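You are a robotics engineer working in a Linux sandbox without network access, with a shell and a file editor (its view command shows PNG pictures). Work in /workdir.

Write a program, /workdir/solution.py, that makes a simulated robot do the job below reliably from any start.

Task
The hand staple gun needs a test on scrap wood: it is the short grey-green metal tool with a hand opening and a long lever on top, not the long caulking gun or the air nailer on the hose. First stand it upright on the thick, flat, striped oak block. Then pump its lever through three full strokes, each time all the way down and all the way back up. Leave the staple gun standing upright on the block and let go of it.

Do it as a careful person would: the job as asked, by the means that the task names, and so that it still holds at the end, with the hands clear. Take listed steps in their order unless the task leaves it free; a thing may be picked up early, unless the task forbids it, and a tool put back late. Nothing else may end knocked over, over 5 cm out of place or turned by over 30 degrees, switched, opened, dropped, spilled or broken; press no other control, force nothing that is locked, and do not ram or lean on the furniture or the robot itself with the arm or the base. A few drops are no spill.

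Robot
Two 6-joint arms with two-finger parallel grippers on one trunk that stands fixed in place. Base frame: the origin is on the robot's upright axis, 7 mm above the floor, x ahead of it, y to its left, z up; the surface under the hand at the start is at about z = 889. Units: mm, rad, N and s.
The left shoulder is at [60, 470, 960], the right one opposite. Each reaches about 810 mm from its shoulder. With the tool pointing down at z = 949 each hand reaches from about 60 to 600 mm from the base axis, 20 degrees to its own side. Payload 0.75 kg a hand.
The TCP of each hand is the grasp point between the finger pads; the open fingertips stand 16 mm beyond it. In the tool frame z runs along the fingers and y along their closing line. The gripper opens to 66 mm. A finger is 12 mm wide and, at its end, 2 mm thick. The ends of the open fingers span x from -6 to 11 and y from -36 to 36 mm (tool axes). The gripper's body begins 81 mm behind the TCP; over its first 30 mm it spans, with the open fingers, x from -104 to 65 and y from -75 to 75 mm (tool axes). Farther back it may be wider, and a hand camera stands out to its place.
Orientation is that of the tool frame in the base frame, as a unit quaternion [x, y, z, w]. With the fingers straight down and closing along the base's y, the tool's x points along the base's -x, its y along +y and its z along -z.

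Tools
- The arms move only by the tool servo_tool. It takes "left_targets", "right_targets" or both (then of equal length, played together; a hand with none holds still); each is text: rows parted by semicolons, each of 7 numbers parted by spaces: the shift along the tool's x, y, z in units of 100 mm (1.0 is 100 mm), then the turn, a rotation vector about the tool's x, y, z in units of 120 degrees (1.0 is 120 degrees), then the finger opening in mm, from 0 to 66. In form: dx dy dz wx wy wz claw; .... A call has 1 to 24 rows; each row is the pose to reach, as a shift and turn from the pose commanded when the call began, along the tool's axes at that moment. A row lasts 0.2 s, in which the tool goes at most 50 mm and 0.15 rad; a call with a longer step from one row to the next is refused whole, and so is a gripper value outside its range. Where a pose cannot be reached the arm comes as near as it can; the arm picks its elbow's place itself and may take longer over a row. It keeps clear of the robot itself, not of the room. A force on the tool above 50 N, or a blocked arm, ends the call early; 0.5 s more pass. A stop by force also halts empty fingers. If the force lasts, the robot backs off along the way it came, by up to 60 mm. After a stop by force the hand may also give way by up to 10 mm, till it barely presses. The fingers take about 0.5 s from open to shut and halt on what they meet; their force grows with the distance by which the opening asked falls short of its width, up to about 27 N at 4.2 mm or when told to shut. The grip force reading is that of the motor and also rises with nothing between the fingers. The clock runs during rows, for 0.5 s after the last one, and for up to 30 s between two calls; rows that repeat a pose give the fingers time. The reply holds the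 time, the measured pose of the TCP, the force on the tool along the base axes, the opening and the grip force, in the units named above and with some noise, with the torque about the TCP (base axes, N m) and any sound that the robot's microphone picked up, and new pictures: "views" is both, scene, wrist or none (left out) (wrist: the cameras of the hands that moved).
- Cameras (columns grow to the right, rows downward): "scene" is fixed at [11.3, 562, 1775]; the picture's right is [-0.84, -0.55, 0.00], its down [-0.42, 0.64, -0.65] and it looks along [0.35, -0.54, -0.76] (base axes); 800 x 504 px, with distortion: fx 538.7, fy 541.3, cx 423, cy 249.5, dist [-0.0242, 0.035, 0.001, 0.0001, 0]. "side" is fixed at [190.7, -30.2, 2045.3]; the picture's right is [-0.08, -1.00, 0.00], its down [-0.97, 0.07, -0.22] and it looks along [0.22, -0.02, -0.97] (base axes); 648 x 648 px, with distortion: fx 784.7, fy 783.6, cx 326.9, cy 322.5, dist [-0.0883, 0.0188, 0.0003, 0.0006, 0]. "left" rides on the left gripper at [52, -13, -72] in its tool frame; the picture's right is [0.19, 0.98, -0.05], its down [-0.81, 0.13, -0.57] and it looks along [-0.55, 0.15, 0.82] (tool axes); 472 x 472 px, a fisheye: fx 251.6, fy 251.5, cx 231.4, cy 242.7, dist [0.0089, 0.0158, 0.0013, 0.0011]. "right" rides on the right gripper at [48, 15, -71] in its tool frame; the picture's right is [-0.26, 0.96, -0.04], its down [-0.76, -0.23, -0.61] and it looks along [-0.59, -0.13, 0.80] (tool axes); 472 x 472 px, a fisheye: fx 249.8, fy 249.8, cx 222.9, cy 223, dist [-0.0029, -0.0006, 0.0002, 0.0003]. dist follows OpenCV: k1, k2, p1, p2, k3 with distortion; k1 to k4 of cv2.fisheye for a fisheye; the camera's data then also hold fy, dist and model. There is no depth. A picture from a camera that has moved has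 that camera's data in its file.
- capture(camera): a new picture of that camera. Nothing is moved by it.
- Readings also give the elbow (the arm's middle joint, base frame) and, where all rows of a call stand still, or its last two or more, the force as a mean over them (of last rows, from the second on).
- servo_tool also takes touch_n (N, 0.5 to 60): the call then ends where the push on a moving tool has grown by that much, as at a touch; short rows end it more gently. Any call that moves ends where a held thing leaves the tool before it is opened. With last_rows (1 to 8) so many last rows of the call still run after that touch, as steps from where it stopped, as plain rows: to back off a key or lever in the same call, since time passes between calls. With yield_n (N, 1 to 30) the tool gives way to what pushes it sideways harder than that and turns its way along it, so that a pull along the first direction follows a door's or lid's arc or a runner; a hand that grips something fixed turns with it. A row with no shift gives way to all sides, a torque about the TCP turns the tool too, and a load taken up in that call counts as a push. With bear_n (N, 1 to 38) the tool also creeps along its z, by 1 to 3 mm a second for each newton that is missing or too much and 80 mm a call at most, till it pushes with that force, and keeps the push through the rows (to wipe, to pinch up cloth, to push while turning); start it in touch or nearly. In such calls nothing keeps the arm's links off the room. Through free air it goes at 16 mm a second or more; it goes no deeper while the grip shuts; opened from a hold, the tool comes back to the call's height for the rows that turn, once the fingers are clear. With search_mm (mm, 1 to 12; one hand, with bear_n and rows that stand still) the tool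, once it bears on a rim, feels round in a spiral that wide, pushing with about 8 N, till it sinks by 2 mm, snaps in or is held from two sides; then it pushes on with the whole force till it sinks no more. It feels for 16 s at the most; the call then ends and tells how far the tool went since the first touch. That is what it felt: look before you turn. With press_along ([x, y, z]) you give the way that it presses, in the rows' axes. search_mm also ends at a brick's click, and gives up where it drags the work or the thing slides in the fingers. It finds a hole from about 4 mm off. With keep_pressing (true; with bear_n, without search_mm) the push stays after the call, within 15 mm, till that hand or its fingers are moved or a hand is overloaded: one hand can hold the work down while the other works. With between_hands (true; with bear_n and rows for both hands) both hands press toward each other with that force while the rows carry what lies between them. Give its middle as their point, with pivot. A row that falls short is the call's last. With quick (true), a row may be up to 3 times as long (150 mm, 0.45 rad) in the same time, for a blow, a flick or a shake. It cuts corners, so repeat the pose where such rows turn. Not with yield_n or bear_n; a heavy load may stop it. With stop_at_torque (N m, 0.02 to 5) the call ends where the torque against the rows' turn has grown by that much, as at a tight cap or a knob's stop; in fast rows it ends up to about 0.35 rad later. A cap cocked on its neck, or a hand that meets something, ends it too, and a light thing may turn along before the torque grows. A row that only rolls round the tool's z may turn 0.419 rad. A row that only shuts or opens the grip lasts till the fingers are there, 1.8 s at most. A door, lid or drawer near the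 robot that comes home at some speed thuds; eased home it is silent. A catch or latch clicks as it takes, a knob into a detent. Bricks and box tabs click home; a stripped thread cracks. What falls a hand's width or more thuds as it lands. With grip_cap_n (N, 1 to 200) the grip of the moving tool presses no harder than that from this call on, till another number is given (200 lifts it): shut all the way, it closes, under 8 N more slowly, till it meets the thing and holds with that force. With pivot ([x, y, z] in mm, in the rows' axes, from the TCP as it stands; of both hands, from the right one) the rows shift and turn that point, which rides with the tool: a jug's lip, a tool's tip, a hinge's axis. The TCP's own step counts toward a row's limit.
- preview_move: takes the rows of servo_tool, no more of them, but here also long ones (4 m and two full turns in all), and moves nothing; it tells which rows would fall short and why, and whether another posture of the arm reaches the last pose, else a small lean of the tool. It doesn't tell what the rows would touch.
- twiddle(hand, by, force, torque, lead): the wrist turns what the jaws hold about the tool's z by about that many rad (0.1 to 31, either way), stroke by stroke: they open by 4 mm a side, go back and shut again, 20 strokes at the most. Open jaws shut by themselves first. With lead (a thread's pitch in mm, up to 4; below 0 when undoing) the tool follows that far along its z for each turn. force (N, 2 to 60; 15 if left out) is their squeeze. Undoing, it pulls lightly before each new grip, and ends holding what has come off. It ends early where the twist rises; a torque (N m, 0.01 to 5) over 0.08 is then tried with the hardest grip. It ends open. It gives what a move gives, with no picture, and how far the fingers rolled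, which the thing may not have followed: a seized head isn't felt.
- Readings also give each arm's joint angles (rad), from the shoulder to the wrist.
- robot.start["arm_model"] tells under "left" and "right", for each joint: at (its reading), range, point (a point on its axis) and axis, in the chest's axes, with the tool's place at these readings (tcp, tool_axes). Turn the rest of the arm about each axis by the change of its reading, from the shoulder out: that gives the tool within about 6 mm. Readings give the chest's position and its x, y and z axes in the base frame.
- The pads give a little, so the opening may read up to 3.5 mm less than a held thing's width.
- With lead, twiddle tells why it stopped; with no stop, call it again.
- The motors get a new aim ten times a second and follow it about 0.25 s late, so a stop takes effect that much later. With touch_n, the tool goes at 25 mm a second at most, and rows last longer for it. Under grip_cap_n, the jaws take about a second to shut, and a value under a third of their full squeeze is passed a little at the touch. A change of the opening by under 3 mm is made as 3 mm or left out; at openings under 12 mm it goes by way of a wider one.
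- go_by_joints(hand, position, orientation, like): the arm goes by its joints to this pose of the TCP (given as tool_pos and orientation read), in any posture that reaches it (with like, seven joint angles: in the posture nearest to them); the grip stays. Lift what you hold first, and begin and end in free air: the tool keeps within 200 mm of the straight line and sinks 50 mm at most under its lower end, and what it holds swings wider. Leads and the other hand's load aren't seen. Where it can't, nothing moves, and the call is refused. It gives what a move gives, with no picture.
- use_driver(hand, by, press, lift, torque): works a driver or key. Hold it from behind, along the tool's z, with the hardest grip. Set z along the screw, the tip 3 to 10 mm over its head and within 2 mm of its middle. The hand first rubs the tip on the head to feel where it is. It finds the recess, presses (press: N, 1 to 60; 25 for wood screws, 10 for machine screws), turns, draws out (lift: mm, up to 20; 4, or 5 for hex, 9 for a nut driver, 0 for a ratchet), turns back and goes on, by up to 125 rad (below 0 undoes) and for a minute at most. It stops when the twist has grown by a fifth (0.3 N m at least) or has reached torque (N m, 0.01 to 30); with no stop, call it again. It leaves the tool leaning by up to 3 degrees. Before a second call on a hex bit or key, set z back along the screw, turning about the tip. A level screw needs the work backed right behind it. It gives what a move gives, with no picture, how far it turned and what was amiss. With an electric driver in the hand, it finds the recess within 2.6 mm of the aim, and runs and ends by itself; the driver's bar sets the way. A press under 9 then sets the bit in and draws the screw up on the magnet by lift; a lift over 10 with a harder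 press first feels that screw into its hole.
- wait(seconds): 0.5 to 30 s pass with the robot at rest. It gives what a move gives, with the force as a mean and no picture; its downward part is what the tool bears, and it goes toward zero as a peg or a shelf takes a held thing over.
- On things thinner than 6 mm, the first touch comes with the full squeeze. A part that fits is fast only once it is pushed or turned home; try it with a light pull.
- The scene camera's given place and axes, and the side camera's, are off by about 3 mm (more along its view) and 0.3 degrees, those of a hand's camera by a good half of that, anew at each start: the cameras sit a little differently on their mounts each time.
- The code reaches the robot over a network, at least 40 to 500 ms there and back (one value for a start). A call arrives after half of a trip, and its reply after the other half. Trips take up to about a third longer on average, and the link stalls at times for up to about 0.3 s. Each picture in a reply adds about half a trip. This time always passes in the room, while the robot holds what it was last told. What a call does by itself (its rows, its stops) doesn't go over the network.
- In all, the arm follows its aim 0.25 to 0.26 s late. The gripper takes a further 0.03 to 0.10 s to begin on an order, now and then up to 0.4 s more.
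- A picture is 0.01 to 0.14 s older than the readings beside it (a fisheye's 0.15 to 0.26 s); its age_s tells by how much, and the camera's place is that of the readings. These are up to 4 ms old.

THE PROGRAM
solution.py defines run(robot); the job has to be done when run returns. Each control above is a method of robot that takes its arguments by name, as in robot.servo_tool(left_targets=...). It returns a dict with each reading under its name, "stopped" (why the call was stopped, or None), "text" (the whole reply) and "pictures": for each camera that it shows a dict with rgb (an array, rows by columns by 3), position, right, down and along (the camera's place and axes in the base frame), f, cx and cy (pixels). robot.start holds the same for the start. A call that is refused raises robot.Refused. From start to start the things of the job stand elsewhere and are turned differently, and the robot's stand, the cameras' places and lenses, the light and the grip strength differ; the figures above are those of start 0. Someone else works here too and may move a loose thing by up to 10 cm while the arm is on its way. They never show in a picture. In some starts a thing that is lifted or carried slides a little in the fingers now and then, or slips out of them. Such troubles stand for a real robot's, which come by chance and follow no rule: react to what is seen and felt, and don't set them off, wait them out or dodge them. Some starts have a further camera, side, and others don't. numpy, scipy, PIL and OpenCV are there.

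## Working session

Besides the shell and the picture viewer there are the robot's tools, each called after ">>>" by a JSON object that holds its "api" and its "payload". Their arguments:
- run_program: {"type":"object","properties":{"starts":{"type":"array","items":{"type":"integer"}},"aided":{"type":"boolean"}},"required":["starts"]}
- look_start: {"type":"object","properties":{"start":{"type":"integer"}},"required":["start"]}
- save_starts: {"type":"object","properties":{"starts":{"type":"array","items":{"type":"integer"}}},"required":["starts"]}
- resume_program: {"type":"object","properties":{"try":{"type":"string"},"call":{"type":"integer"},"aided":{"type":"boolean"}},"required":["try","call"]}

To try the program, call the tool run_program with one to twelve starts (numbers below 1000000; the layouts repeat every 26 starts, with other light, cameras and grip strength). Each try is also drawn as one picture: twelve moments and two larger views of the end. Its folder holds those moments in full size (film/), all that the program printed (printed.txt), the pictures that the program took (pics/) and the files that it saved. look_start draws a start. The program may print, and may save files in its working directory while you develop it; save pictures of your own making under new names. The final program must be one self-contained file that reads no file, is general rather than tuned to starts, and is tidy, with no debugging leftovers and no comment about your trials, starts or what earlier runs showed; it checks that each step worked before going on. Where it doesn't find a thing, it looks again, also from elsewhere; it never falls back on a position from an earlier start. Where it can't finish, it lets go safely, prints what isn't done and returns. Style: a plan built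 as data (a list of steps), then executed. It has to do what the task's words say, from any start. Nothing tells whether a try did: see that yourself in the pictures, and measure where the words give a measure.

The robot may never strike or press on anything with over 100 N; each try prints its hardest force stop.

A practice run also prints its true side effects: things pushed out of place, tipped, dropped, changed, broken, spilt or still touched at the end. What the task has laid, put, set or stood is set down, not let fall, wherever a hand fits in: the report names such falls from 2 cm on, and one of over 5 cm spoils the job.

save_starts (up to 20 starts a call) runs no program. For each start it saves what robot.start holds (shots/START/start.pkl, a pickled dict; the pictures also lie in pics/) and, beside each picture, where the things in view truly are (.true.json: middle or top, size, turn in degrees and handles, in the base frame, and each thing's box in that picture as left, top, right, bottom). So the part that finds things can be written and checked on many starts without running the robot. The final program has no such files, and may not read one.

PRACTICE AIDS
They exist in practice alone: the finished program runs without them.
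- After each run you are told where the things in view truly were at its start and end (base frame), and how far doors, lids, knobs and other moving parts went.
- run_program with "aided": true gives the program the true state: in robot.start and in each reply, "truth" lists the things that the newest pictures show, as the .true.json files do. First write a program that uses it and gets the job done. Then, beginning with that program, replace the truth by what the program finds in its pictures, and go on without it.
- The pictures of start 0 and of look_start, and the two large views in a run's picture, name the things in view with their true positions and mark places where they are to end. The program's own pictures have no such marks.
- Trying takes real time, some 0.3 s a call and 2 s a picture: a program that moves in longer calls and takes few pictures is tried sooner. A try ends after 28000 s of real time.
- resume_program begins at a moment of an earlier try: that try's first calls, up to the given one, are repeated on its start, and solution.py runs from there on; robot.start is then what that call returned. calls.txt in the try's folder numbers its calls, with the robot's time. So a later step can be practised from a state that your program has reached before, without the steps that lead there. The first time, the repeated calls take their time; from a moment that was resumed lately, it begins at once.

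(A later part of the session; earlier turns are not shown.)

```bash
cd /workdir && ls && wc -l src/*.py && cat src/f_job.py
```

```text
build.sh
chk.py
common.py
crops.py
dev.py
ed.py
exp
lg.sh
mkres.py
mont.py
old
pics
rp.py
runs
shots
solution.py
src
start0
summ.py
t_all.py
t_col.py
t_lev.py
t_lev2.py
t_plan.py
t_tau.py
t_tau2.py
t_vis.py
t_w.py
v
  188 src/a_geom.py
  133 src/b_arm.py
  412 src/c_vision.py
  377 src/d_plan.py
  186 src/e_act.py
  363 src/f_job.py
 1659 total


# ---------------------------------------------------------------- the job

STROKES = 3
ATTEMPTS = 8
# Where the hands look from: x, sideways distance, z, heading toward the middle, pitch.
OUTLOOKS = [(310, 390, 1315, 40 * DEG, 34 * DEG), (390, 270, 1330, 10 * DEG, 42 * DEG),
            (300, 520, 1315, 25 * DEG, 32 * DEG)]


def outlook(hand, number=0):
    x, y, z, heading, pitch = OUTLOOKS[number]
    sign = np.sign(hand.shoulder[1])
    return standing(x, sign * y, z, -sign * heading) @ turn("y", np.pi - pitch)


def aside(hand):
    """A pose in which the hand hides nothing from the fixed cameras."""
    outward = standing(*hand.shoulder, np.sign(hand.shoulder[1]) * 35 * DEG)
    return outward @ shift(240, 0, 260) @ turn("y", 165 * DEG)


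class Job:
    """The steps of the job.  Each raises Setback unless it has worked."""

    def __init__(self, robot):
        self.rig = Rig(robot)
        self.hands = list(self.rig.hands.values())
        self.room = None
        self.hand = None                # the one that is at work, away from its outlook
        self.press = None
        self.lever_was_down = False
        self.strokes = 0

    @property
    def holding(self):
        return bool(self.hand and self.hand.grasp)

    # ------------------------------------------------ looking

    def survey(self):
        """Find everything afresh, from one outlook after another."""
        for number in range(len(OUTLOOKS)):
            for hand in self.hands:
                hand.swing(aside(hand))
            views = self.rig.views(self.rig.fixed_cameras)
            for hand in self.hands:
                hand.park(outlook(hand, number))
            views += self.rig.views(SIDES)
            findings = (find_work(lead, views) for lead in views)
            for gun, block in [find_work_again(views, self.room.gun, self.room.block)] if self.room else findings:
                if min(support(views, gun, [block]), support(views, block, [gun])) > 0.6:
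                    brink = self.room.brink if self.room else find_brink(views, gun, block)
                    self.room = Room(gun, block, find_clutter(views, gun, block, brink), brink)
                    self.rig.learn(views)
                    for hand in self.hands * (number > 0):
                        hand.swing(outlook(hand))
                    return
        raise Setback("the staple gun and the oak block were not both found")

    def fit(self, views, gun, block):
        """Fit cameras, gun and block, starting from these poses; return the two with their supports."""
        clutter = self.room.clutter
        if gun.loose:
            set_cameras(views, [block, *clutter], [gun])
            own = next(view for view in views if view.name == self.hand.side)
            correction = own.pose @ inverse(own.expected)
            gun, pivot = replace(gun, pose=correction @ gun.pose), (correction @ self.hand.actual)[:3, 3]
            gun = gun.moved(best_step(views, [gun], [block], pivot, np.repeat([3, 4 * DEG], 3))[0], pivot)
        else:
            set_cameras(views, [gun, block, *clutter])
        gun, block = adjust(views, [gun, block], clutter)
        return gun, block, [support(views, gun, [block]), support(views, block, [gun])]

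    def look(self):
        """Bring the room and the hands' errors up to date."""
        room, views = self.room, self.rig.views([*self.rig.fixed_cameras, *SIDES])
        gun, block = replace(room.gun, loose=False), room.block
        if self.holding:
            gun = replace(gun, pose=self.hand.actual @ inverse(self.hand.grasp.pose), loose=True)
        guesses, fitted = [(gun, block)], self.fit(views, gun, block)
        if fitted[2][0] < 0.7 and not gun.loose:
            set_cameras(views, [block, *room.clutter])
            guesses.append((find(views, gun, around(gun), 45, FULL_TURN, [block])[0], block))
        if fitted[2][1] < 0.75:
            set_cameras(views, [])
            guesses.append((gun, find(views, block, around(block), 45, HALF_TURN, [gun])[0]))
        if len(guesses) > 1:
            scores = [sum(fitted[2]) + 0.1] + [sum(self.fit(views, *guess)[2]) for guess in guesses[1:]]
            fitted = self.fit(views, *guesses[np.argmax(scores)])
        if min(fitted[2]) < 0.45:
            raise Setback("the staple gun or the block is not where it was")
        room.gun, room.block = fitted[:2]
        self.rig.learn(views)

    def lever_angle(self):
        return lever_angle(list(self.rig.last_views.values()), self.room.gun)

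    def check_grip(self):
        if not 15 < self.hand.gap < 40:
            self.hand.grasp = None
            raise Setback("the staple gun is not in the hand")

    def see_grasp(self):
        """Find how the gun sits in the hand."""
        hand = self.hand
        self.check_grip()
        self.look()
        hand.grasp = replace(hand.grasp, pose=inverse(self.room.gun.pose) @ hand.actual)

    def see_stance(self):
        """The held gun rests on something, which settles its height and all but a large pitch."""
        room, hand = self.room, self.hand
        self.see_grasp()
        pitch = np.clip(-room.gun.pose[2, 0], -4 * DEG, 4 * DEG)
        gun = room.gun.moved(np.r_[0, 0, 0, -pitch * room.gun.pose[:3, 1]], hand.actual[:3, 3])
        error = room.stance()[2, 3] - gun.to_room(FOOTPRINT)[:, 2].min()
        if abs(error) > 16:
            raise Setback("the staple gun does not rest where it should")
        room.gun = replace(gun, pose=shift(z=error) @ gun.pose)
        hand.grasp = replace(hand.grasp, pose=inverse(room.gun.pose) @ hand.actual)
        return hand.grasp.unleaned(hand.actual, room.ground(room.gun.pose))

    # ------------------------------------------------ moving the gun

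    @property
    def safe_height(self):
        return self.room.stance()[2, 3] + GUN_TOP * self.room.size + 30

    def come_above(self, hand, pose):
        if self.hand is not hand:
            self.withdraw()
        self.hand = hand
        hand.rise(self.safe_height)
        hand.set_fingers(OPEN)
        hand.swing(hand.way_up(pose, self.safe_height)[-1])

    def withdraw(self):
        if self.hand:
            self.hand.rise(self.safe_height)
            self.hand.set_fingers(OPEN)
            self.hand.park(outlook(self.hand))
            self.hand = None

    def take(self, grasp, planned):
        hand, room = grasp.hand, self.room
        self.come_above(hand, room.gun.pose @ grasp.pose)
        for height, tolerance in ((40, 7), (0, 3.5)):
            self.look()
            if apart(planned, room.gun.pose) > 18:
                raise Setback("the staple gun is not where it was planned for")
            hand.settle(shift(z=height) @ room.gun.pose @ grasp.pose, tolerance)
        hand.set_fingers(0)
        hand.grasp = replace(grasp, pose=inverse(room.gun.pose) @ hand.actual)
        self.check_grip()

    def slide(self, goal):
        """Slide the held gun over its ground until it is seen to stand at the goal."""
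        hand, room = self.hand, self.room
        for tries in range(8):
            stance = self.see_stance()
            cost, tools = slide_route(room, hand.grasp, stance, goal)
            miss = step_between(hand.actual, tools[-1])
            if length(miss[:3]) < 7 + 2 * tries and length(miss[3:] * [1, 1, 0.7]) < (3.5 + tries / 2) * DEG:
                return
            if cost > 30:
                raise Setback("there is no clear way for the staple gun")
            tools = tools[:20]
            with suppress(Stopped):
                for leg in np.array_split(shift(z=2) @ tools[1:], len(tools) // 6 + 1):
                    hand.follow(leg, 7)
                    self.check_grip()
                self.lower(tools[-1])
        raise Setback("the staple gun could not be slid to its place")

    def lift_over(self, goal):
        """Lift the held gun just clear of the block, carry it across and set it down."""
        hand, room = self.hand, self.room
        cost, tools = lift_route(room, hand.grasp, room.stance(), goal)
        if cost > 30:
            raise Setback("there is no clear way onto the block")
        high = tools[tools[:, 2, 3] > tools[:, 2, 3].max() - 1]
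        skew, grasp, block, droop, trim = hand.skew, hand.grasp, room.block.pose, 0, 0
        for leg in [high[:1], *np.array_split(high, len(high) // 8 + 1)]:
            for _ in range(4):
                hand.follow(shift(z=droop + trim) @ leg, 10, np.inf)
                short, leg = leg[-1, 2, 3] + droop - hand.actual[2, 3], leg[-1:]
                if short < 5:
                    break
                trim += min(short, 8)
            self.see_grasp()
            droop = -place(grasp.pose @ inverse(hand.grasp.pose), FOOTPRINT * room.size)[:, 2].min()
            hand.skew = skew
            if short > 10 or droop > 36 or apart(block, room.block.pose) > 15:
                raise Setback("the staple gun does not get clear over the block")
        self.lower(tools[-1])

    @resumed
    def lower(self, tool):
        """Lower the held gun toward that pose of the tool until the ground bears it."""
        hand = self.hand
        above = hand.actual[2, 3] - tool[2, 3]
        while above > -28 and hand.actual[2, 3] - tool[2, 3] - above < (6 if above < 0 else 12):
            above -= np.clip(above / 2, 6, 10)
            hand.follow([shift(z=above) @ tool], 6, np.inf)

    def set_down(self):
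        """Set the held gun down at the nearest place where it stands safely."""
        room, hand = self.room, self.hand
        self.check_grip()
        room.gun = replace(room.gun, pose=hand.actual @ inverse(hand.grasp.pose))
        ways = shift(*square(120, 8).reshape(-1, 2).T)
        poses, tools = ways @ room.gun.pose, ways @ hand.actual
        costs = (length(ways[:, :2, 3]) / 20 + lacking(room.off_block_edge(poses), 8, 2) + hand.strain(tools) / DEG
                 + lacking(room.brink_margin(poses), 40, 5)
                 + lacking(room.clearance(poses, GUN_HULL * room.size), 10, 4)
                 + 100 * (room.middle_margin(poses) > 0) * (poses[:, 2, 3] < room.block_top - 8))
        best = np.argmin(costs)
        if length(ways[best, :2, 3]) > 0:
            hand.follow([tools[best]], 7, np.inf)
        room.gun = replace(room.gun, pose=poses[best])
        self.lower(shift(z=room.stance()[2, 3] - poses[best, 2, 3]) @ tools[best])

    def let_go(self):
        """Open the hand and raise it, with the gun midway between the fingers so that none catches."""
        room, hand = self.room, self.hand
        hand.grasp = None
        hand.set_fingers(OPEN)
        room.gun = replace(room.gun, pose=room.stance())
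        with suppress(Setback):
            self.look()
        aside_by = place(inverse(room.gun.pose), hand.actual[:3, 3])[1]
        if 7 < abs(aside_by) < 30:
            hand.settle(shift(*-aside_by * room.gun.pose[:3, 1]) @ hand.actual, 6)
        hand.rise(self.safe_height)

    # ------------------------------------------------ pumping the lever

    def check_placed(self):
        if not self.room.gun_is_placed():
            raise Setback("the staple gun does not stand well on the block")

    def reach_lever(self):
        room = self.room
        self.press = best_press(room, self.hands)
        if self.press is None:
            raise Setback("the lever cannot be reached")
        self.come_above(self.press.hand, self.press.pose(room.gun.pose, room.size))
        self.look()
        self.hand.set_fingers(0)
        self.hand.settle(shift(z=22) @ self.press.pose(room.gun.pose, room.size), 6)
        self.look()

    def press_down(self):
        """Press the lever until it is heard, felt or seen to be at its stop."""
        room = self.room
        self.check_placed()
        gun = room.gun
        self.hand.settle(shift(z=7) @ self.press.pose(gun.pose, room.size), 3.5)
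        for _ in range(4):
            with suppress(Stopped):
                self.bear_down()
                room.gun = replace(gun, shape=gun_shape(LEVER_TRAVEL))
                self.look()
                if apart(gun.pose, room.gun.pose) > 20:
                    raise Setback("the staple gun has moved under the fingers")
                self.lever_was_down |= bool(self.lever_angle() > LEVER_TRAVEL - 3 * DEG)
            if self.lever_was_down:
                return
        raise Setback("the lever did not go all the way down")

    def bear_down(self):
        """Push along the lever's arc, and near its end straight down, until it yields no more."""
        room, hand = self.room, self.hand
        angles, idle = np.linspace(LEVER_TRAVEL, 0, 9), 0
        arc = np.array([press_point(room.gun.pose, room.size, angle) for angle in angles])
        while idle < np.clip((47 - hand.force) / 2.5, 0, 3 if self.lever_was_down else 5):
            tip = hand.tip
            to_go = tip[2] - arc[0, 2]
            astray = [np.interp(tip[2] - 4, arc[:, 2], values) for values in arc.T[:2]] - tip[:2]
            if to_go < -14 or length(astray) > 16 or hand.read[2, 3] - hand.command[2, 3] > 100:
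                raise Setback("the fingers are not on the lever")
            if to_go > 11:
                tool = self.press.pose(room.gun.pose, room.size, np.interp(tip[2] - 10, arc[:, 2], angles))
                hand.push(with_tip_at(tool, tip + [*0.8 * astray, -10 if hand.force < 33 else -5]))
            else:
                hand.drive([shift(z=-3 if hand.force < 38 else -1.5) @ hand.command], 8)
                idle = idle + 1 if tip[2] - hand.tip[2] < 0.4 else 0
            heard = "thud" in str(self.rig.reply.get("heard")) and hand.force > 15 and to_go < 18
            self.lever_was_down |= bool(heard or idle and hand.force > 38 and abs(to_go) < 7)
        if hand.force > 42:
            hand.drive([shift(z=4) @ hand.command], 8)

    @resumed
    def let_up(self):
        """Let the lever come back up along its arc and see that it has."""
        room, hand = self.room, self.hand
        room.gun = replace(room.gun, shape=gun_shape())
        arc = [self.press.pose(room.gun.pose, room.size, angle) for angle in np.linspace(LEVER_TRAVEL, 0, 7)]
        ahead = [hand.actual] + [pose for pose in arc if pose[2, 3] > hand.actual[2, 3] + 4]
        leads = np.linspace(0.7 * step_between(hand.read, hand.command), 0, len(ahead))
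        hand.drive([nudged(pose @ inverse(hand.skew), lead) for pose, lead in zip(ahead, leads)], 9)
        hand.settle(shift(z=24) @ arc[-1], 10)
        self.look()
        if self.lever_angle() > 3 * DEG:
            raise Setback("the lever did not come back up")
        self.count_stroke()

    def count_stroke(self):
        self.strokes += self.lever_was_down
        self.lever_was_down = False

    def finish(self):
        self.withdraw()
        self.look()
        self.check_placed()

    def get_clear(self):
        """Whatever was going on, leave the gun standing and take the hand away."""
        if self.holding:
            with suppress(Setback):
                self.set_down()
                self.slide(self.see_stance())
            self.let_go()
        self.withdraw()
        self.count_stroke()

    # ------------------------------------------------ the plan

    def plan(self):
        """What is left to do, as a list of steps with their arguments."""
        room, steps = self.room, []
        if not (room.gun_is_placed() and (self.strokes == STROKES or best_press(room, self.hands))):
            for grasp, stops in Planner(room, self.hands).moves():
                steps.append((self.take, grasp, stops[0]))
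                for last, stop in zip(stops, stops[1:]):
                    if room.ground(stop) != room.ground(last):
                        steps.append((self.lift_over, stop))
                    steps.append((self.slide, stop))
                steps += [(self.let_go,), (self.look,)]
        if self.strokes < STROKES:
            steps += [(self.check_placed,), (self.reach_lever,)]
            steps += [(self.press_down,), (self.let_up,)] * (STROKES - self.strokes)
        return steps + [(self.finish,)]


def run(robot):
    job = Job(robot)
    for _ in range(ATTEMPTS):
        try:
            job.get_clear()
            job.survey()
            for step, *arguments in job.plan():
                step(*arguments)
            return
        except Setback as setback:
            reason = setback
    with suppress(Setback):
        job.get_clear()
    placed = job.room and job.room.gun_is_placed()
    print(f"Not done: {reason}. The staple gun was {'last' if placed else 'not'} seen standing on the block; "
          f"{job.strokes} of {STROKES} strokes were made.")
```

```bash
cd /workdir && cat src/d_plan.py
```

```text
# ---------------------------------------------------------------- planning

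FOOTPRINT = np.array([(x, y, 0.0) for x, y in product(np.linspace(-87.5, 87.5, 9), (-15, 15))])
GUN_HULL = gun_shape().points[::7]
GUN_TOP = 160.0
PRESS_RADIUS = 122.0                    # from the lever's hinge to where it is pressed
CARRY_HEIGHT = 16.0                     # above the block


class Setback(Exception):
    """Something did not turn out as planned."""


def lacking(value, wanted, scale):
    """A cost that grows as the value falls short of what is wanted."""
    return (np.maximum(wanted - value, 0) / scale) ** 2


@dataclass
class Room:
    """What has been seen.  Its methods judge poses, or stacks of poses, of the gun."""
    gun: Thing
    block: Thing
    clutter: list
    brink: np.ndarray

    @property
    def size(self):
        return self.gun.size

    @property
    def bench_top(self):
        return self.block.pose[2, 3]

    @property
    def block_top(self):
        return self.bench_top + BLOCK_HEIGHT * self.size

    def beyond_block(self, poses):
        points = place(inverse(self.block.pose) @ poses, FOOTPRINT * self.size)
        return (np.abs(points[..., :2]) - BLOCK_HALF * self.size).max(-1)

    def block_margin(self, poses):
        return -self.beyond_block(poses).max(-1)

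    def block_gap(self, poses):
        return self.beyond_block(poses).min(-1)

    def brink_margin(self, poses):
        return place(inverse(self.brink), poses[..., :3, 3])[..., 0]

    def middle_margin(self, poses):
        middle = place(inverse(self.block.pose), poses[..., :3, 3])
        return (BLOCK_HALF * self.size - np.abs(middle[..., :2])).min(-1)

    def off_block_edge(self, poses):
        """How far the gun is from touching the block's side or from tipping over its edge."""
        return np.maximum(self.middle_margin(poses) - 20, self.block_gap(poses))

    def along_brink(self, poses):
        return place(inverse(self.brink) @ poses, FOOTPRINT * self.size)[..., 1]

    def straying(self, poses):
        """How far the gun is outside the stretch of bench between its present place and the block."""
        known, along = self.along_brink(np.array([self.gun.pose, self.block.pose])), self.along_brink(poses)
        return np.maximum(along.max(-1) - known.max(), known.min() - along.min(-1)) * (self.block_gap(poses) > 0)

    def ground(self, pose):
        return self.block_top if self.middle_margin(pose) > 0 else self.bench_top

    def stance(self):
        """The gun's pose if it stood straight on what is under it."""
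        pose = self.gun.pose
        return standing(*pose[:2, 3], self.ground(pose), yaw_of(pose))

    def gun_is_placed(self):
        pose = self.gun.pose
        return self.block_margin(pose) > 3 and abs(pose[2, 3] - self.block_top) < 8 and tilt_of(pose) < 6 * DEG

    @cached_property
    def clutter_field(self):
        corner = np.r_[self.clutter[0].middle[:2] - 330, self.bench_top]
        cells = corner + 6 * np.moveaxis(np.indices((111, 111, 34)), 0, -1)
        return corner, np.min([thing.distance(cells) for thing in self.clutter], 0)

    def clearance(self, poses, points):
        """Distance from the clutter of a body that is given by its points."""
        if not self.clutter:
            return np.full(poses.shape[:-2], np.inf)
        corner, field = self.clutter_field
        cells = np.clip(np.rint((place(poses, points) - corner) / 6).astype(int), 0, np.array(field.shape) - 1)
        return field[tuple(np.moveaxis(cells, -1, 0))].min(-1)


@dataclass(frozen=True, eq=False)
class Grasp:
    hand: Arm
    pose: np.ndarray                    # of the tool, in the gun's frame
    balanced: bool                      # near the centre of gravity, so that the gun can be lifted
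    cost: float

    def tools(self, gun_poses):
        return self.hand.within_reach(gun_poses @ self.pose)[0]

    def taken_at(self, gun_pose):
        """The grasp with the pitch that the arm's length asks for there; the gun follows any other lean."""
        leaned = inverse(gun_pose) @ self.tools(gun_pose)
        axis = np.cross(leaned[:3, 1], self.pose[:3, 1])
        return replace(self, pose=nudged(leaned, np.r_[0, 0, 0, unit(axis) * np.arcsin(length(axis))]))

    def unleaned(self, tool, ground):
        """The standing pose of the gun for which `tools` gives that pose of the tool."""
        held = tool @ inverse(self.pose)
        stand = np.r_[held[:2, 3], ground, yaw_of(held)]
        for _ in range(8):
            trial = self.tools(standing(*stand))
            stand += [*(tool - trial)[:2, 3], 0, wrapped(yaw_of(held) - yaw_of(trial @ inverse(self.pose)))]
        return standing(*stand)

    def effort(self, gun_poses, most_lean):
        """Cost of holding the gun in these poses."""
        tools = shift(z=8) @ gun_poses @ self.pose
        lean = self.hand.strain(tools) / most_lean
        return np.where(lean < 1, 3 * lean + 6 * lean ** 2, np.inf) + lacking(self.hand.leverage(tools), 180, 20)


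def grasps_for(hand, size):
    """Ways to hold the gun across its width, by the lever or by the head."""
    gun, body = Thing(gun_shape(), "steel", np.eye(4), size), np.vstack(hand.body)
    spots = [*place(lever_frame(0), [(-radius, 0, 0) for radius in (130, 58, 45, 34, 24)]), (68, 0, 102)]
    for spot, pitch, roll in product(np.array(spots), np.arange(-72, 73, 8) * DEG, (0, np.pi)):
        pose = shift(*spot * size) @ turn("y", np.pi - pitch) @ turn("z", roll) @ shift(z=6)
        gap, off_centre = gun.distance(place(pose, body)).min(), abs(spot[0] - 14)
        balanced = off_centre < 25
        if gap > 9 and (balanced or pitch * spot[0] <= 0):
            cost = lacking(gap, 25, 12) + (pitch / (50 * DEG)) ** 2 + min(off_centre / 12, 2.5)
            yield Grasp(hand, pose, balanced, cost)


def press_point(gun_poses, size, pressed):
    """Where the fingertips bear on the lever when it is pressed that far."""
    return place(gun_poses, size * place(lever_frame(pressed), [[-PRESS_RADIUS, 0, 5]]))[..., 0, :]


def fingertip(poses):
    """The spot of the shut fingers' end that bears on a level surface, as an offset from the TCP."""
    x, z = poses[..., :3, 0], poses[..., :3, 2]
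    return 16 * z + (2.5 - 6 * np.clip(4 * x[..., 2:], -1, 1)) * x


def with_tip_at(poses, points):
    poses = poses.copy()
    poses[..., :3, 3] = points - fingertip(poses)
    return poses


@dataclass(frozen=True, eq=False)
class Press:
    """A way to press the lever with the shut fingertips."""
    hand: Arm
    pitch: float
    roll: float

    def pose(self, gun_poses, size, pressed=0.0):
        way = press_point(gun_poses, size, 0.0) - self.hand.shoulder
        tool = turn("z", np.arctan2(way[..., 1], way[..., 0])) @ turn("y", np.pi - self.pitch) @ turn("z", self.roll)
        point = press_point(gun_poses, size, pressed)
        return with_tip_at(self.hand.within_reach(with_tip_at(tool, point + 8 * UP))[0], point)

    def cost(self, gun_poses, room):
        top, bottom = self.pose(gun_poses, room.size), self.pose(gun_poses, room.size, LEVER_TRAVEL)
        lean = self.hand.strain(np.array([shift(z=20) @ top, bottom, shift(z=-90) @ bottom])).max(0)
        way = top[..., :3, 3] - self.hand.shoulder
        crosswise = np.sin(np.arctan2(way[..., 1], way[..., 0]) - yaw_of(gun_poses))
        cost = np.where(lean > 8 * DEG, np.inf, (self.pitch / (50 * DEG)) ** 2 + 0.2 * abs(self.roll))
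        cost += (1.5 * crosswise ** 2 + (tilt_of(bottom) - tilt_of(top) + lean) / (6 * DEG)
                 + lacking(self.hand.leverage(bottom), 260, 50))
        fine, body = np.isfinite(cost), np.vstack(self.hand.body)[::2]
        gap = np.inf
        for tool, pressed in ((top, 0.0), (bottom, LEVER_TRAVEL)):
            own = place(inverse(gun_poses[fine]) @ tool[fine], body) / room.size
            gap = np.minimum(gap, gun_shape(pressed).distance(own).min(-1))
        cost[fine] += lacking(np.minimum(gap, room.clearance(bottom[fine], body)), 28, 6)
        return cost


def presses_for(hands):
    return [Press(*option) for option in product(hands, np.r_[0:49:12, 54:73:6] * DEG, (0, np.pi / 2, -np.pi / 2))]


def best_press(room, hands):
    presses = presses_for(hands)
    costs = [press.cost(room.gun.pose[None], room)[0] for press in presses]
    return presses[np.argmin(costs)] if min(costs) < 15 else None


def ends_of(start, goal):
    """Two standing poses as rows of x, y, z and yaw."""
    ends = np.array([np.r_[pose[:3, 3], yaw_of(pose)] for pose in (start, goal)])
    ends[:, 3] = np.unwrap(ends[:, 3])
    return ends


def path_through(corners):
    """Standing poses at short intervals through corners, which are rows of x, y, z and yaw."""
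    legs = [np.linspace(first, last, int(length((last - first) * [1, 1, 1, 90]) / 12) + 2)[1:]
            for first, last in zip(corners, corners[1:])]
    return standing(*np.vstack([corners[0], *legs]).T)


def route_cost(room, grasp, tools):
    """Cost of moving the held gun along these poses of the tool."""
    hand, poses = grasp.hand, tools @ inverse(grasp.pose)
    if hand.strain(tools, 0.05).max() > 2 * DEG or np.abs(np.diff(hand.solve(tools), axis=0)).max() > 0.7:
        return np.inf

    def nearness(distances, wanted, scale):
        return lacking(distances, np.minimum(distances[0] + 4 * np.arange(len(poses)), wanted), scale)

    low = poses[:, 2, 3] < room.block_top + CARRY_HEIGHT / 2
    worries = (nearness(room.clearance(poses, GUN_HULL * room.size), 35, 7),
               nearness(room.clearance(tools, hand.hull), 30, 7),
               nearness(room.off_block_edge(poses), 16, 4) * low,
               nearness(room.brink_margin(poses), 60, 12),
               lacking(-room.straying(poses), -15, 20),
               (tilt_of(poses) / (7 * DEG)) ** 2)
    return 0.03 * len(poses) + sum(worry.max() + 0.05 * worry.sum() for worry in worries)


def slide_route(room, grasp, start, goal):
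    """The cheapest way found to slide the gun from one standing pose to another: cost and tool poses."""
    def judged(corners):
        tools = grasp.tools(path_through(corners))
        return route_cost(room, grasp, tools), tools, corners

    first, last = ends_of(start, goal)
    long_way = last - [0, 0, 0, 2 * np.pi * np.sign(last[3] - first[3])]
    best = min((judged(np.linspace(first, end, 4)) for end in (last, long_way)), key=itemgetter(0))
    chance = np.random.default_rng(0)
    for spread in np.geomspace(50, 10, 100):
        if not 0.03 * len(best[1]) + 0.2 < best[0] < np.inf:
            break
        detour = np.pad(chance.normal(size=(2, 4)) * spread * [1, 1, 0, 1 / 120], ((1, 1), (0, 0)))
        best = min(best, judged(best[2] + detour), key=itemgetter(0))
    return best[:2]


def lift_route(room, grasp, start, goal):
    """The way up, across and down from one standing pose to another: cost and tool poses.

    So far out, the shoulder is too weak to raise the gun.  It may only yield; the elbow lifts."""
    corners = ends_of(start, goal)[[0, 0, 1, 1]]
    corners[1:3, 2] = room.block_top + CARRY_HEIGHT
    tools = grasp.tools(path_through(corners))
    shoulder = grasp.hand.solve(tools)[:, 1]
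    shoulder = np.minimum(np.maximum.accumulate(shoulder), max(shoulder[0], shoulder[-1]))
    tools = grasp.hand.with_shoulder_at(tools, shoulder)
    return route_cost(room, grasp, tools), tools


def resting_places(room):
    """The gun's present pose and others in which it may stand, on block or bench; their costs."""
    yaws = np.arange(0, 360, 12) * DEG
    x, y, yaw = np.meshgrid(np.arange(-90, 91, 15), np.arange(-60, 61, 15), yaws)
    on_block = (room.block.pose @ standing(x, y, BLOCK_HEIGHT * room.size, yaw)).reshape(-1, 4, 4)
    ends = np.array([room.gun.middle, room.block.middle])
    low, high = ends.min(0), ends.max(0)
    x, y, yaw = np.meshgrid(np.arange(low[0] - 160, high[0] + 40, 20), np.arange(low[1] - 50, high[1] + 50, 20), yaws)
    on_bench = standing(x, y, room.bench_top, yaw).reshape(-1, 4, 4)
    poses = np.concatenate([on_block[room.off_block_edge(on_block) > 15], on_bench[room.block_gap(on_bench) > 20]])
    gap, brink, stray = room.clearance(poses, GUN_HULL * room.size), room.brink_margin(poses), room.straying(poses)
    costs = (lacking(room.off_block_edge(poses), 40, 15) + lacking(gap, 50, 15) + lacking(brink, 85, 20)
             + lacking(-stray, -15, 20))
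    keep = (gap > 15) & (brink > 42) & (stray < 50)
    return np.concatenate([room.gun.pose[None], poses[keep]]), np.r_[np.inf, costs[keep]]


class Planner:
    """Finds the moves that bring the gun onto the block, to where its lever can be pressed.

    A move is a grasp and the stops that the gun makes in it.  Often no one grasp reaches both
    the gun and the block.  Places are given by their numbers; the gun now stands at number 0."""

    def __init__(self, room, hands):
        self.room = room
        self.places, self.rest = resting_places(room)
        self.on_block = on_block = self.places[:, 2, 3] > room.bench_top + 20
        self.grasps = [grasp for hand in hands for grasp in grasps_for(hand, room.size)]
        self.take = np.array([5 + grasp.cost + 2 * grasp.effort(self.places, 32 * DEG) for grasp in self.grasps])
        self.put = np.array([grasp.effort(self.places, 7 * DEG) for grasp in self.grasps]) + self.rest
        self.lift = np.array([[self.best_lift(grasp)[0] if grasp.balanced else np.inf] for grasp in self.grasps])
        margin = np.r_[0, room.block_margin(self.places[1:])]
        self.final = np.where(margin > 9, lacking(margin, 40, 15), np.inf)
        self.final[margin > 9] += np.min([press.cost(self.places[margin > 9], room) for press in presses_for(hands)], 0)
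        self.to_go = self.final
        for _ in range(6):
            to_block, to_bench = (np.min(self.put + self.to_go, 1, where=where, initial=np.inf, keepdims=True)
                                  for where in (on_block, ~on_block))
            onward = np.where(on_block, to_block, np.minimum(to_bench, to_block + self.lift))
            self.to_go = np.minimum(self.final, (self.take + onward).min(0))

    def moves(self):
        moves, here = [], 0
        while self.final[here] > self.to_go[here] or not moves:
            grasp, stops = self.next_move(here)
            if grasp is None or len(moves) > 6:
                raise Setback("no way was found to bring the staple gun onto the block")
            moves.append((grasp, self.places[stops]))
            here = stops[-1]
        return moves

    def next_move(self, here):
        """Try out the most promising moves from here; return the best one."""
        places, on_block = self.places, self.on_block
        climb = np.where(on_block == on_block[here], 0, np.where(on_block, self.lift, np.inf))
        costs = self.take[:, here, None] + self.put + self.to_go + climb + 0.002 * apart(places, places[here])
        costs[:, here] = np.inf
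        for number in np.flatnonzero(np.isfinite(self.take[:, here])):
            costs[number] += crowding(self.room, self.grasps[number], places[here])
        best = np.inf, None, None
        for tries in range(60):
            number, there = best_cell(-costs)
            if costs[number, there] + 0.5 + 0.15 * tries >= best[0]:
                break
            grasp = self.grasps[number].taken_at(places[here])
            extra, stops = self.way(grasp, here, there)
            best = min(best, (costs[number, there] - climb[number, there] + extra, grasp, stops), key=itemgetter(0))
            alike = apart(places, places[there]) < 60
            costs[:, alike] += 0.3
            costs[number, alike] = np.inf
        return best[1:]

    def way(self, grasp, here, there):
        """Cost and stops of the way between two places: slides, and one lift if it leads onto the block."""
        cost, stops = 0, [here, there]
        if self.on_block[there] != self.on_block[here]:
            cost, take_off, landing = self.best_lift(grasp, stops)
            stops = [here, take_off, landing, there]
        for first, last in np.reshape(stops, (-1, 2)):
            if first != last and np.isfinite(cost):
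                cost += slide_route(self.room, grasp, self.places[first], self.places[last])[0]
        return cost, stops

    def best_lift(self, grasp, ends=()):
        """Cost, take-off and landing of the best lift onto the block, on the way between the ends."""
        places = self.places
        pause = 0.5 + self.rest / 2 + grasp.effort(places, 7 * DEG) / 2
        for end in ends:
            pause += 0.003 * apart(places, places[end]) * (self.on_block == self.on_block[end])
            pause[end] = 0
        order = np.argsort(pause * np.random.default_rng(0).random(len(places)) ** 2)[:np.isfinite(pause).sum()]
        below, above = order[~self.on_block[order]][:200], order[self.on_block[order]][:200]
        best = np.inf, 0, 0
        if len(below) and len(above):
            before, after = (grasp.hand.solve(grasp.tools(places[numbers]))[:, 1] for numbers in (below, above))
            pauses = np.where(after > before[:, None] + 0.7 * DEG, pause[below, None] + pause[above], np.inf)
            costs = pauses + 0.006 * apart(places[below, None], places[above])
            for _ in range(8):
                i, j = best_cell(-costs)
                if costs[i, j] + 0.8 >= best[0]:
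                    break
                cost = costs[i, j] + lift_route(self.room, grasp, places[below[i]], places[above[j]])[0]
                best = min(best, (cost, below[i], above[j]))
                costs[apart(places[below], places[below[i]]) < 35] = np.inf
        return best


def crowding(room, grasp, gun_pose):
    """Cost of how near the hand comes to the gun in this grasp, and both of them to the clutter."""
    tool = grasp.tools(gun_pose)
    to_gun = replace(room.gun, pose=gun_pose).distance(place(tool, np.vstack(grasp.hand.body))).min()
    held = tool @ inverse(grasp.taken_at(gun_pose).pose)
    before, after = room.clearance(np.array([gun_pose, held]), GUN_HULL * room.size)
    return (lacking(to_gun, 14, 4) + lacking(room.clearance(tool, grasp.hand.hull), 25, 7)
            + lacking(after, min(before, 20), 7) + (tilt_of(held) / (9 * DEG)) ** 2)
```

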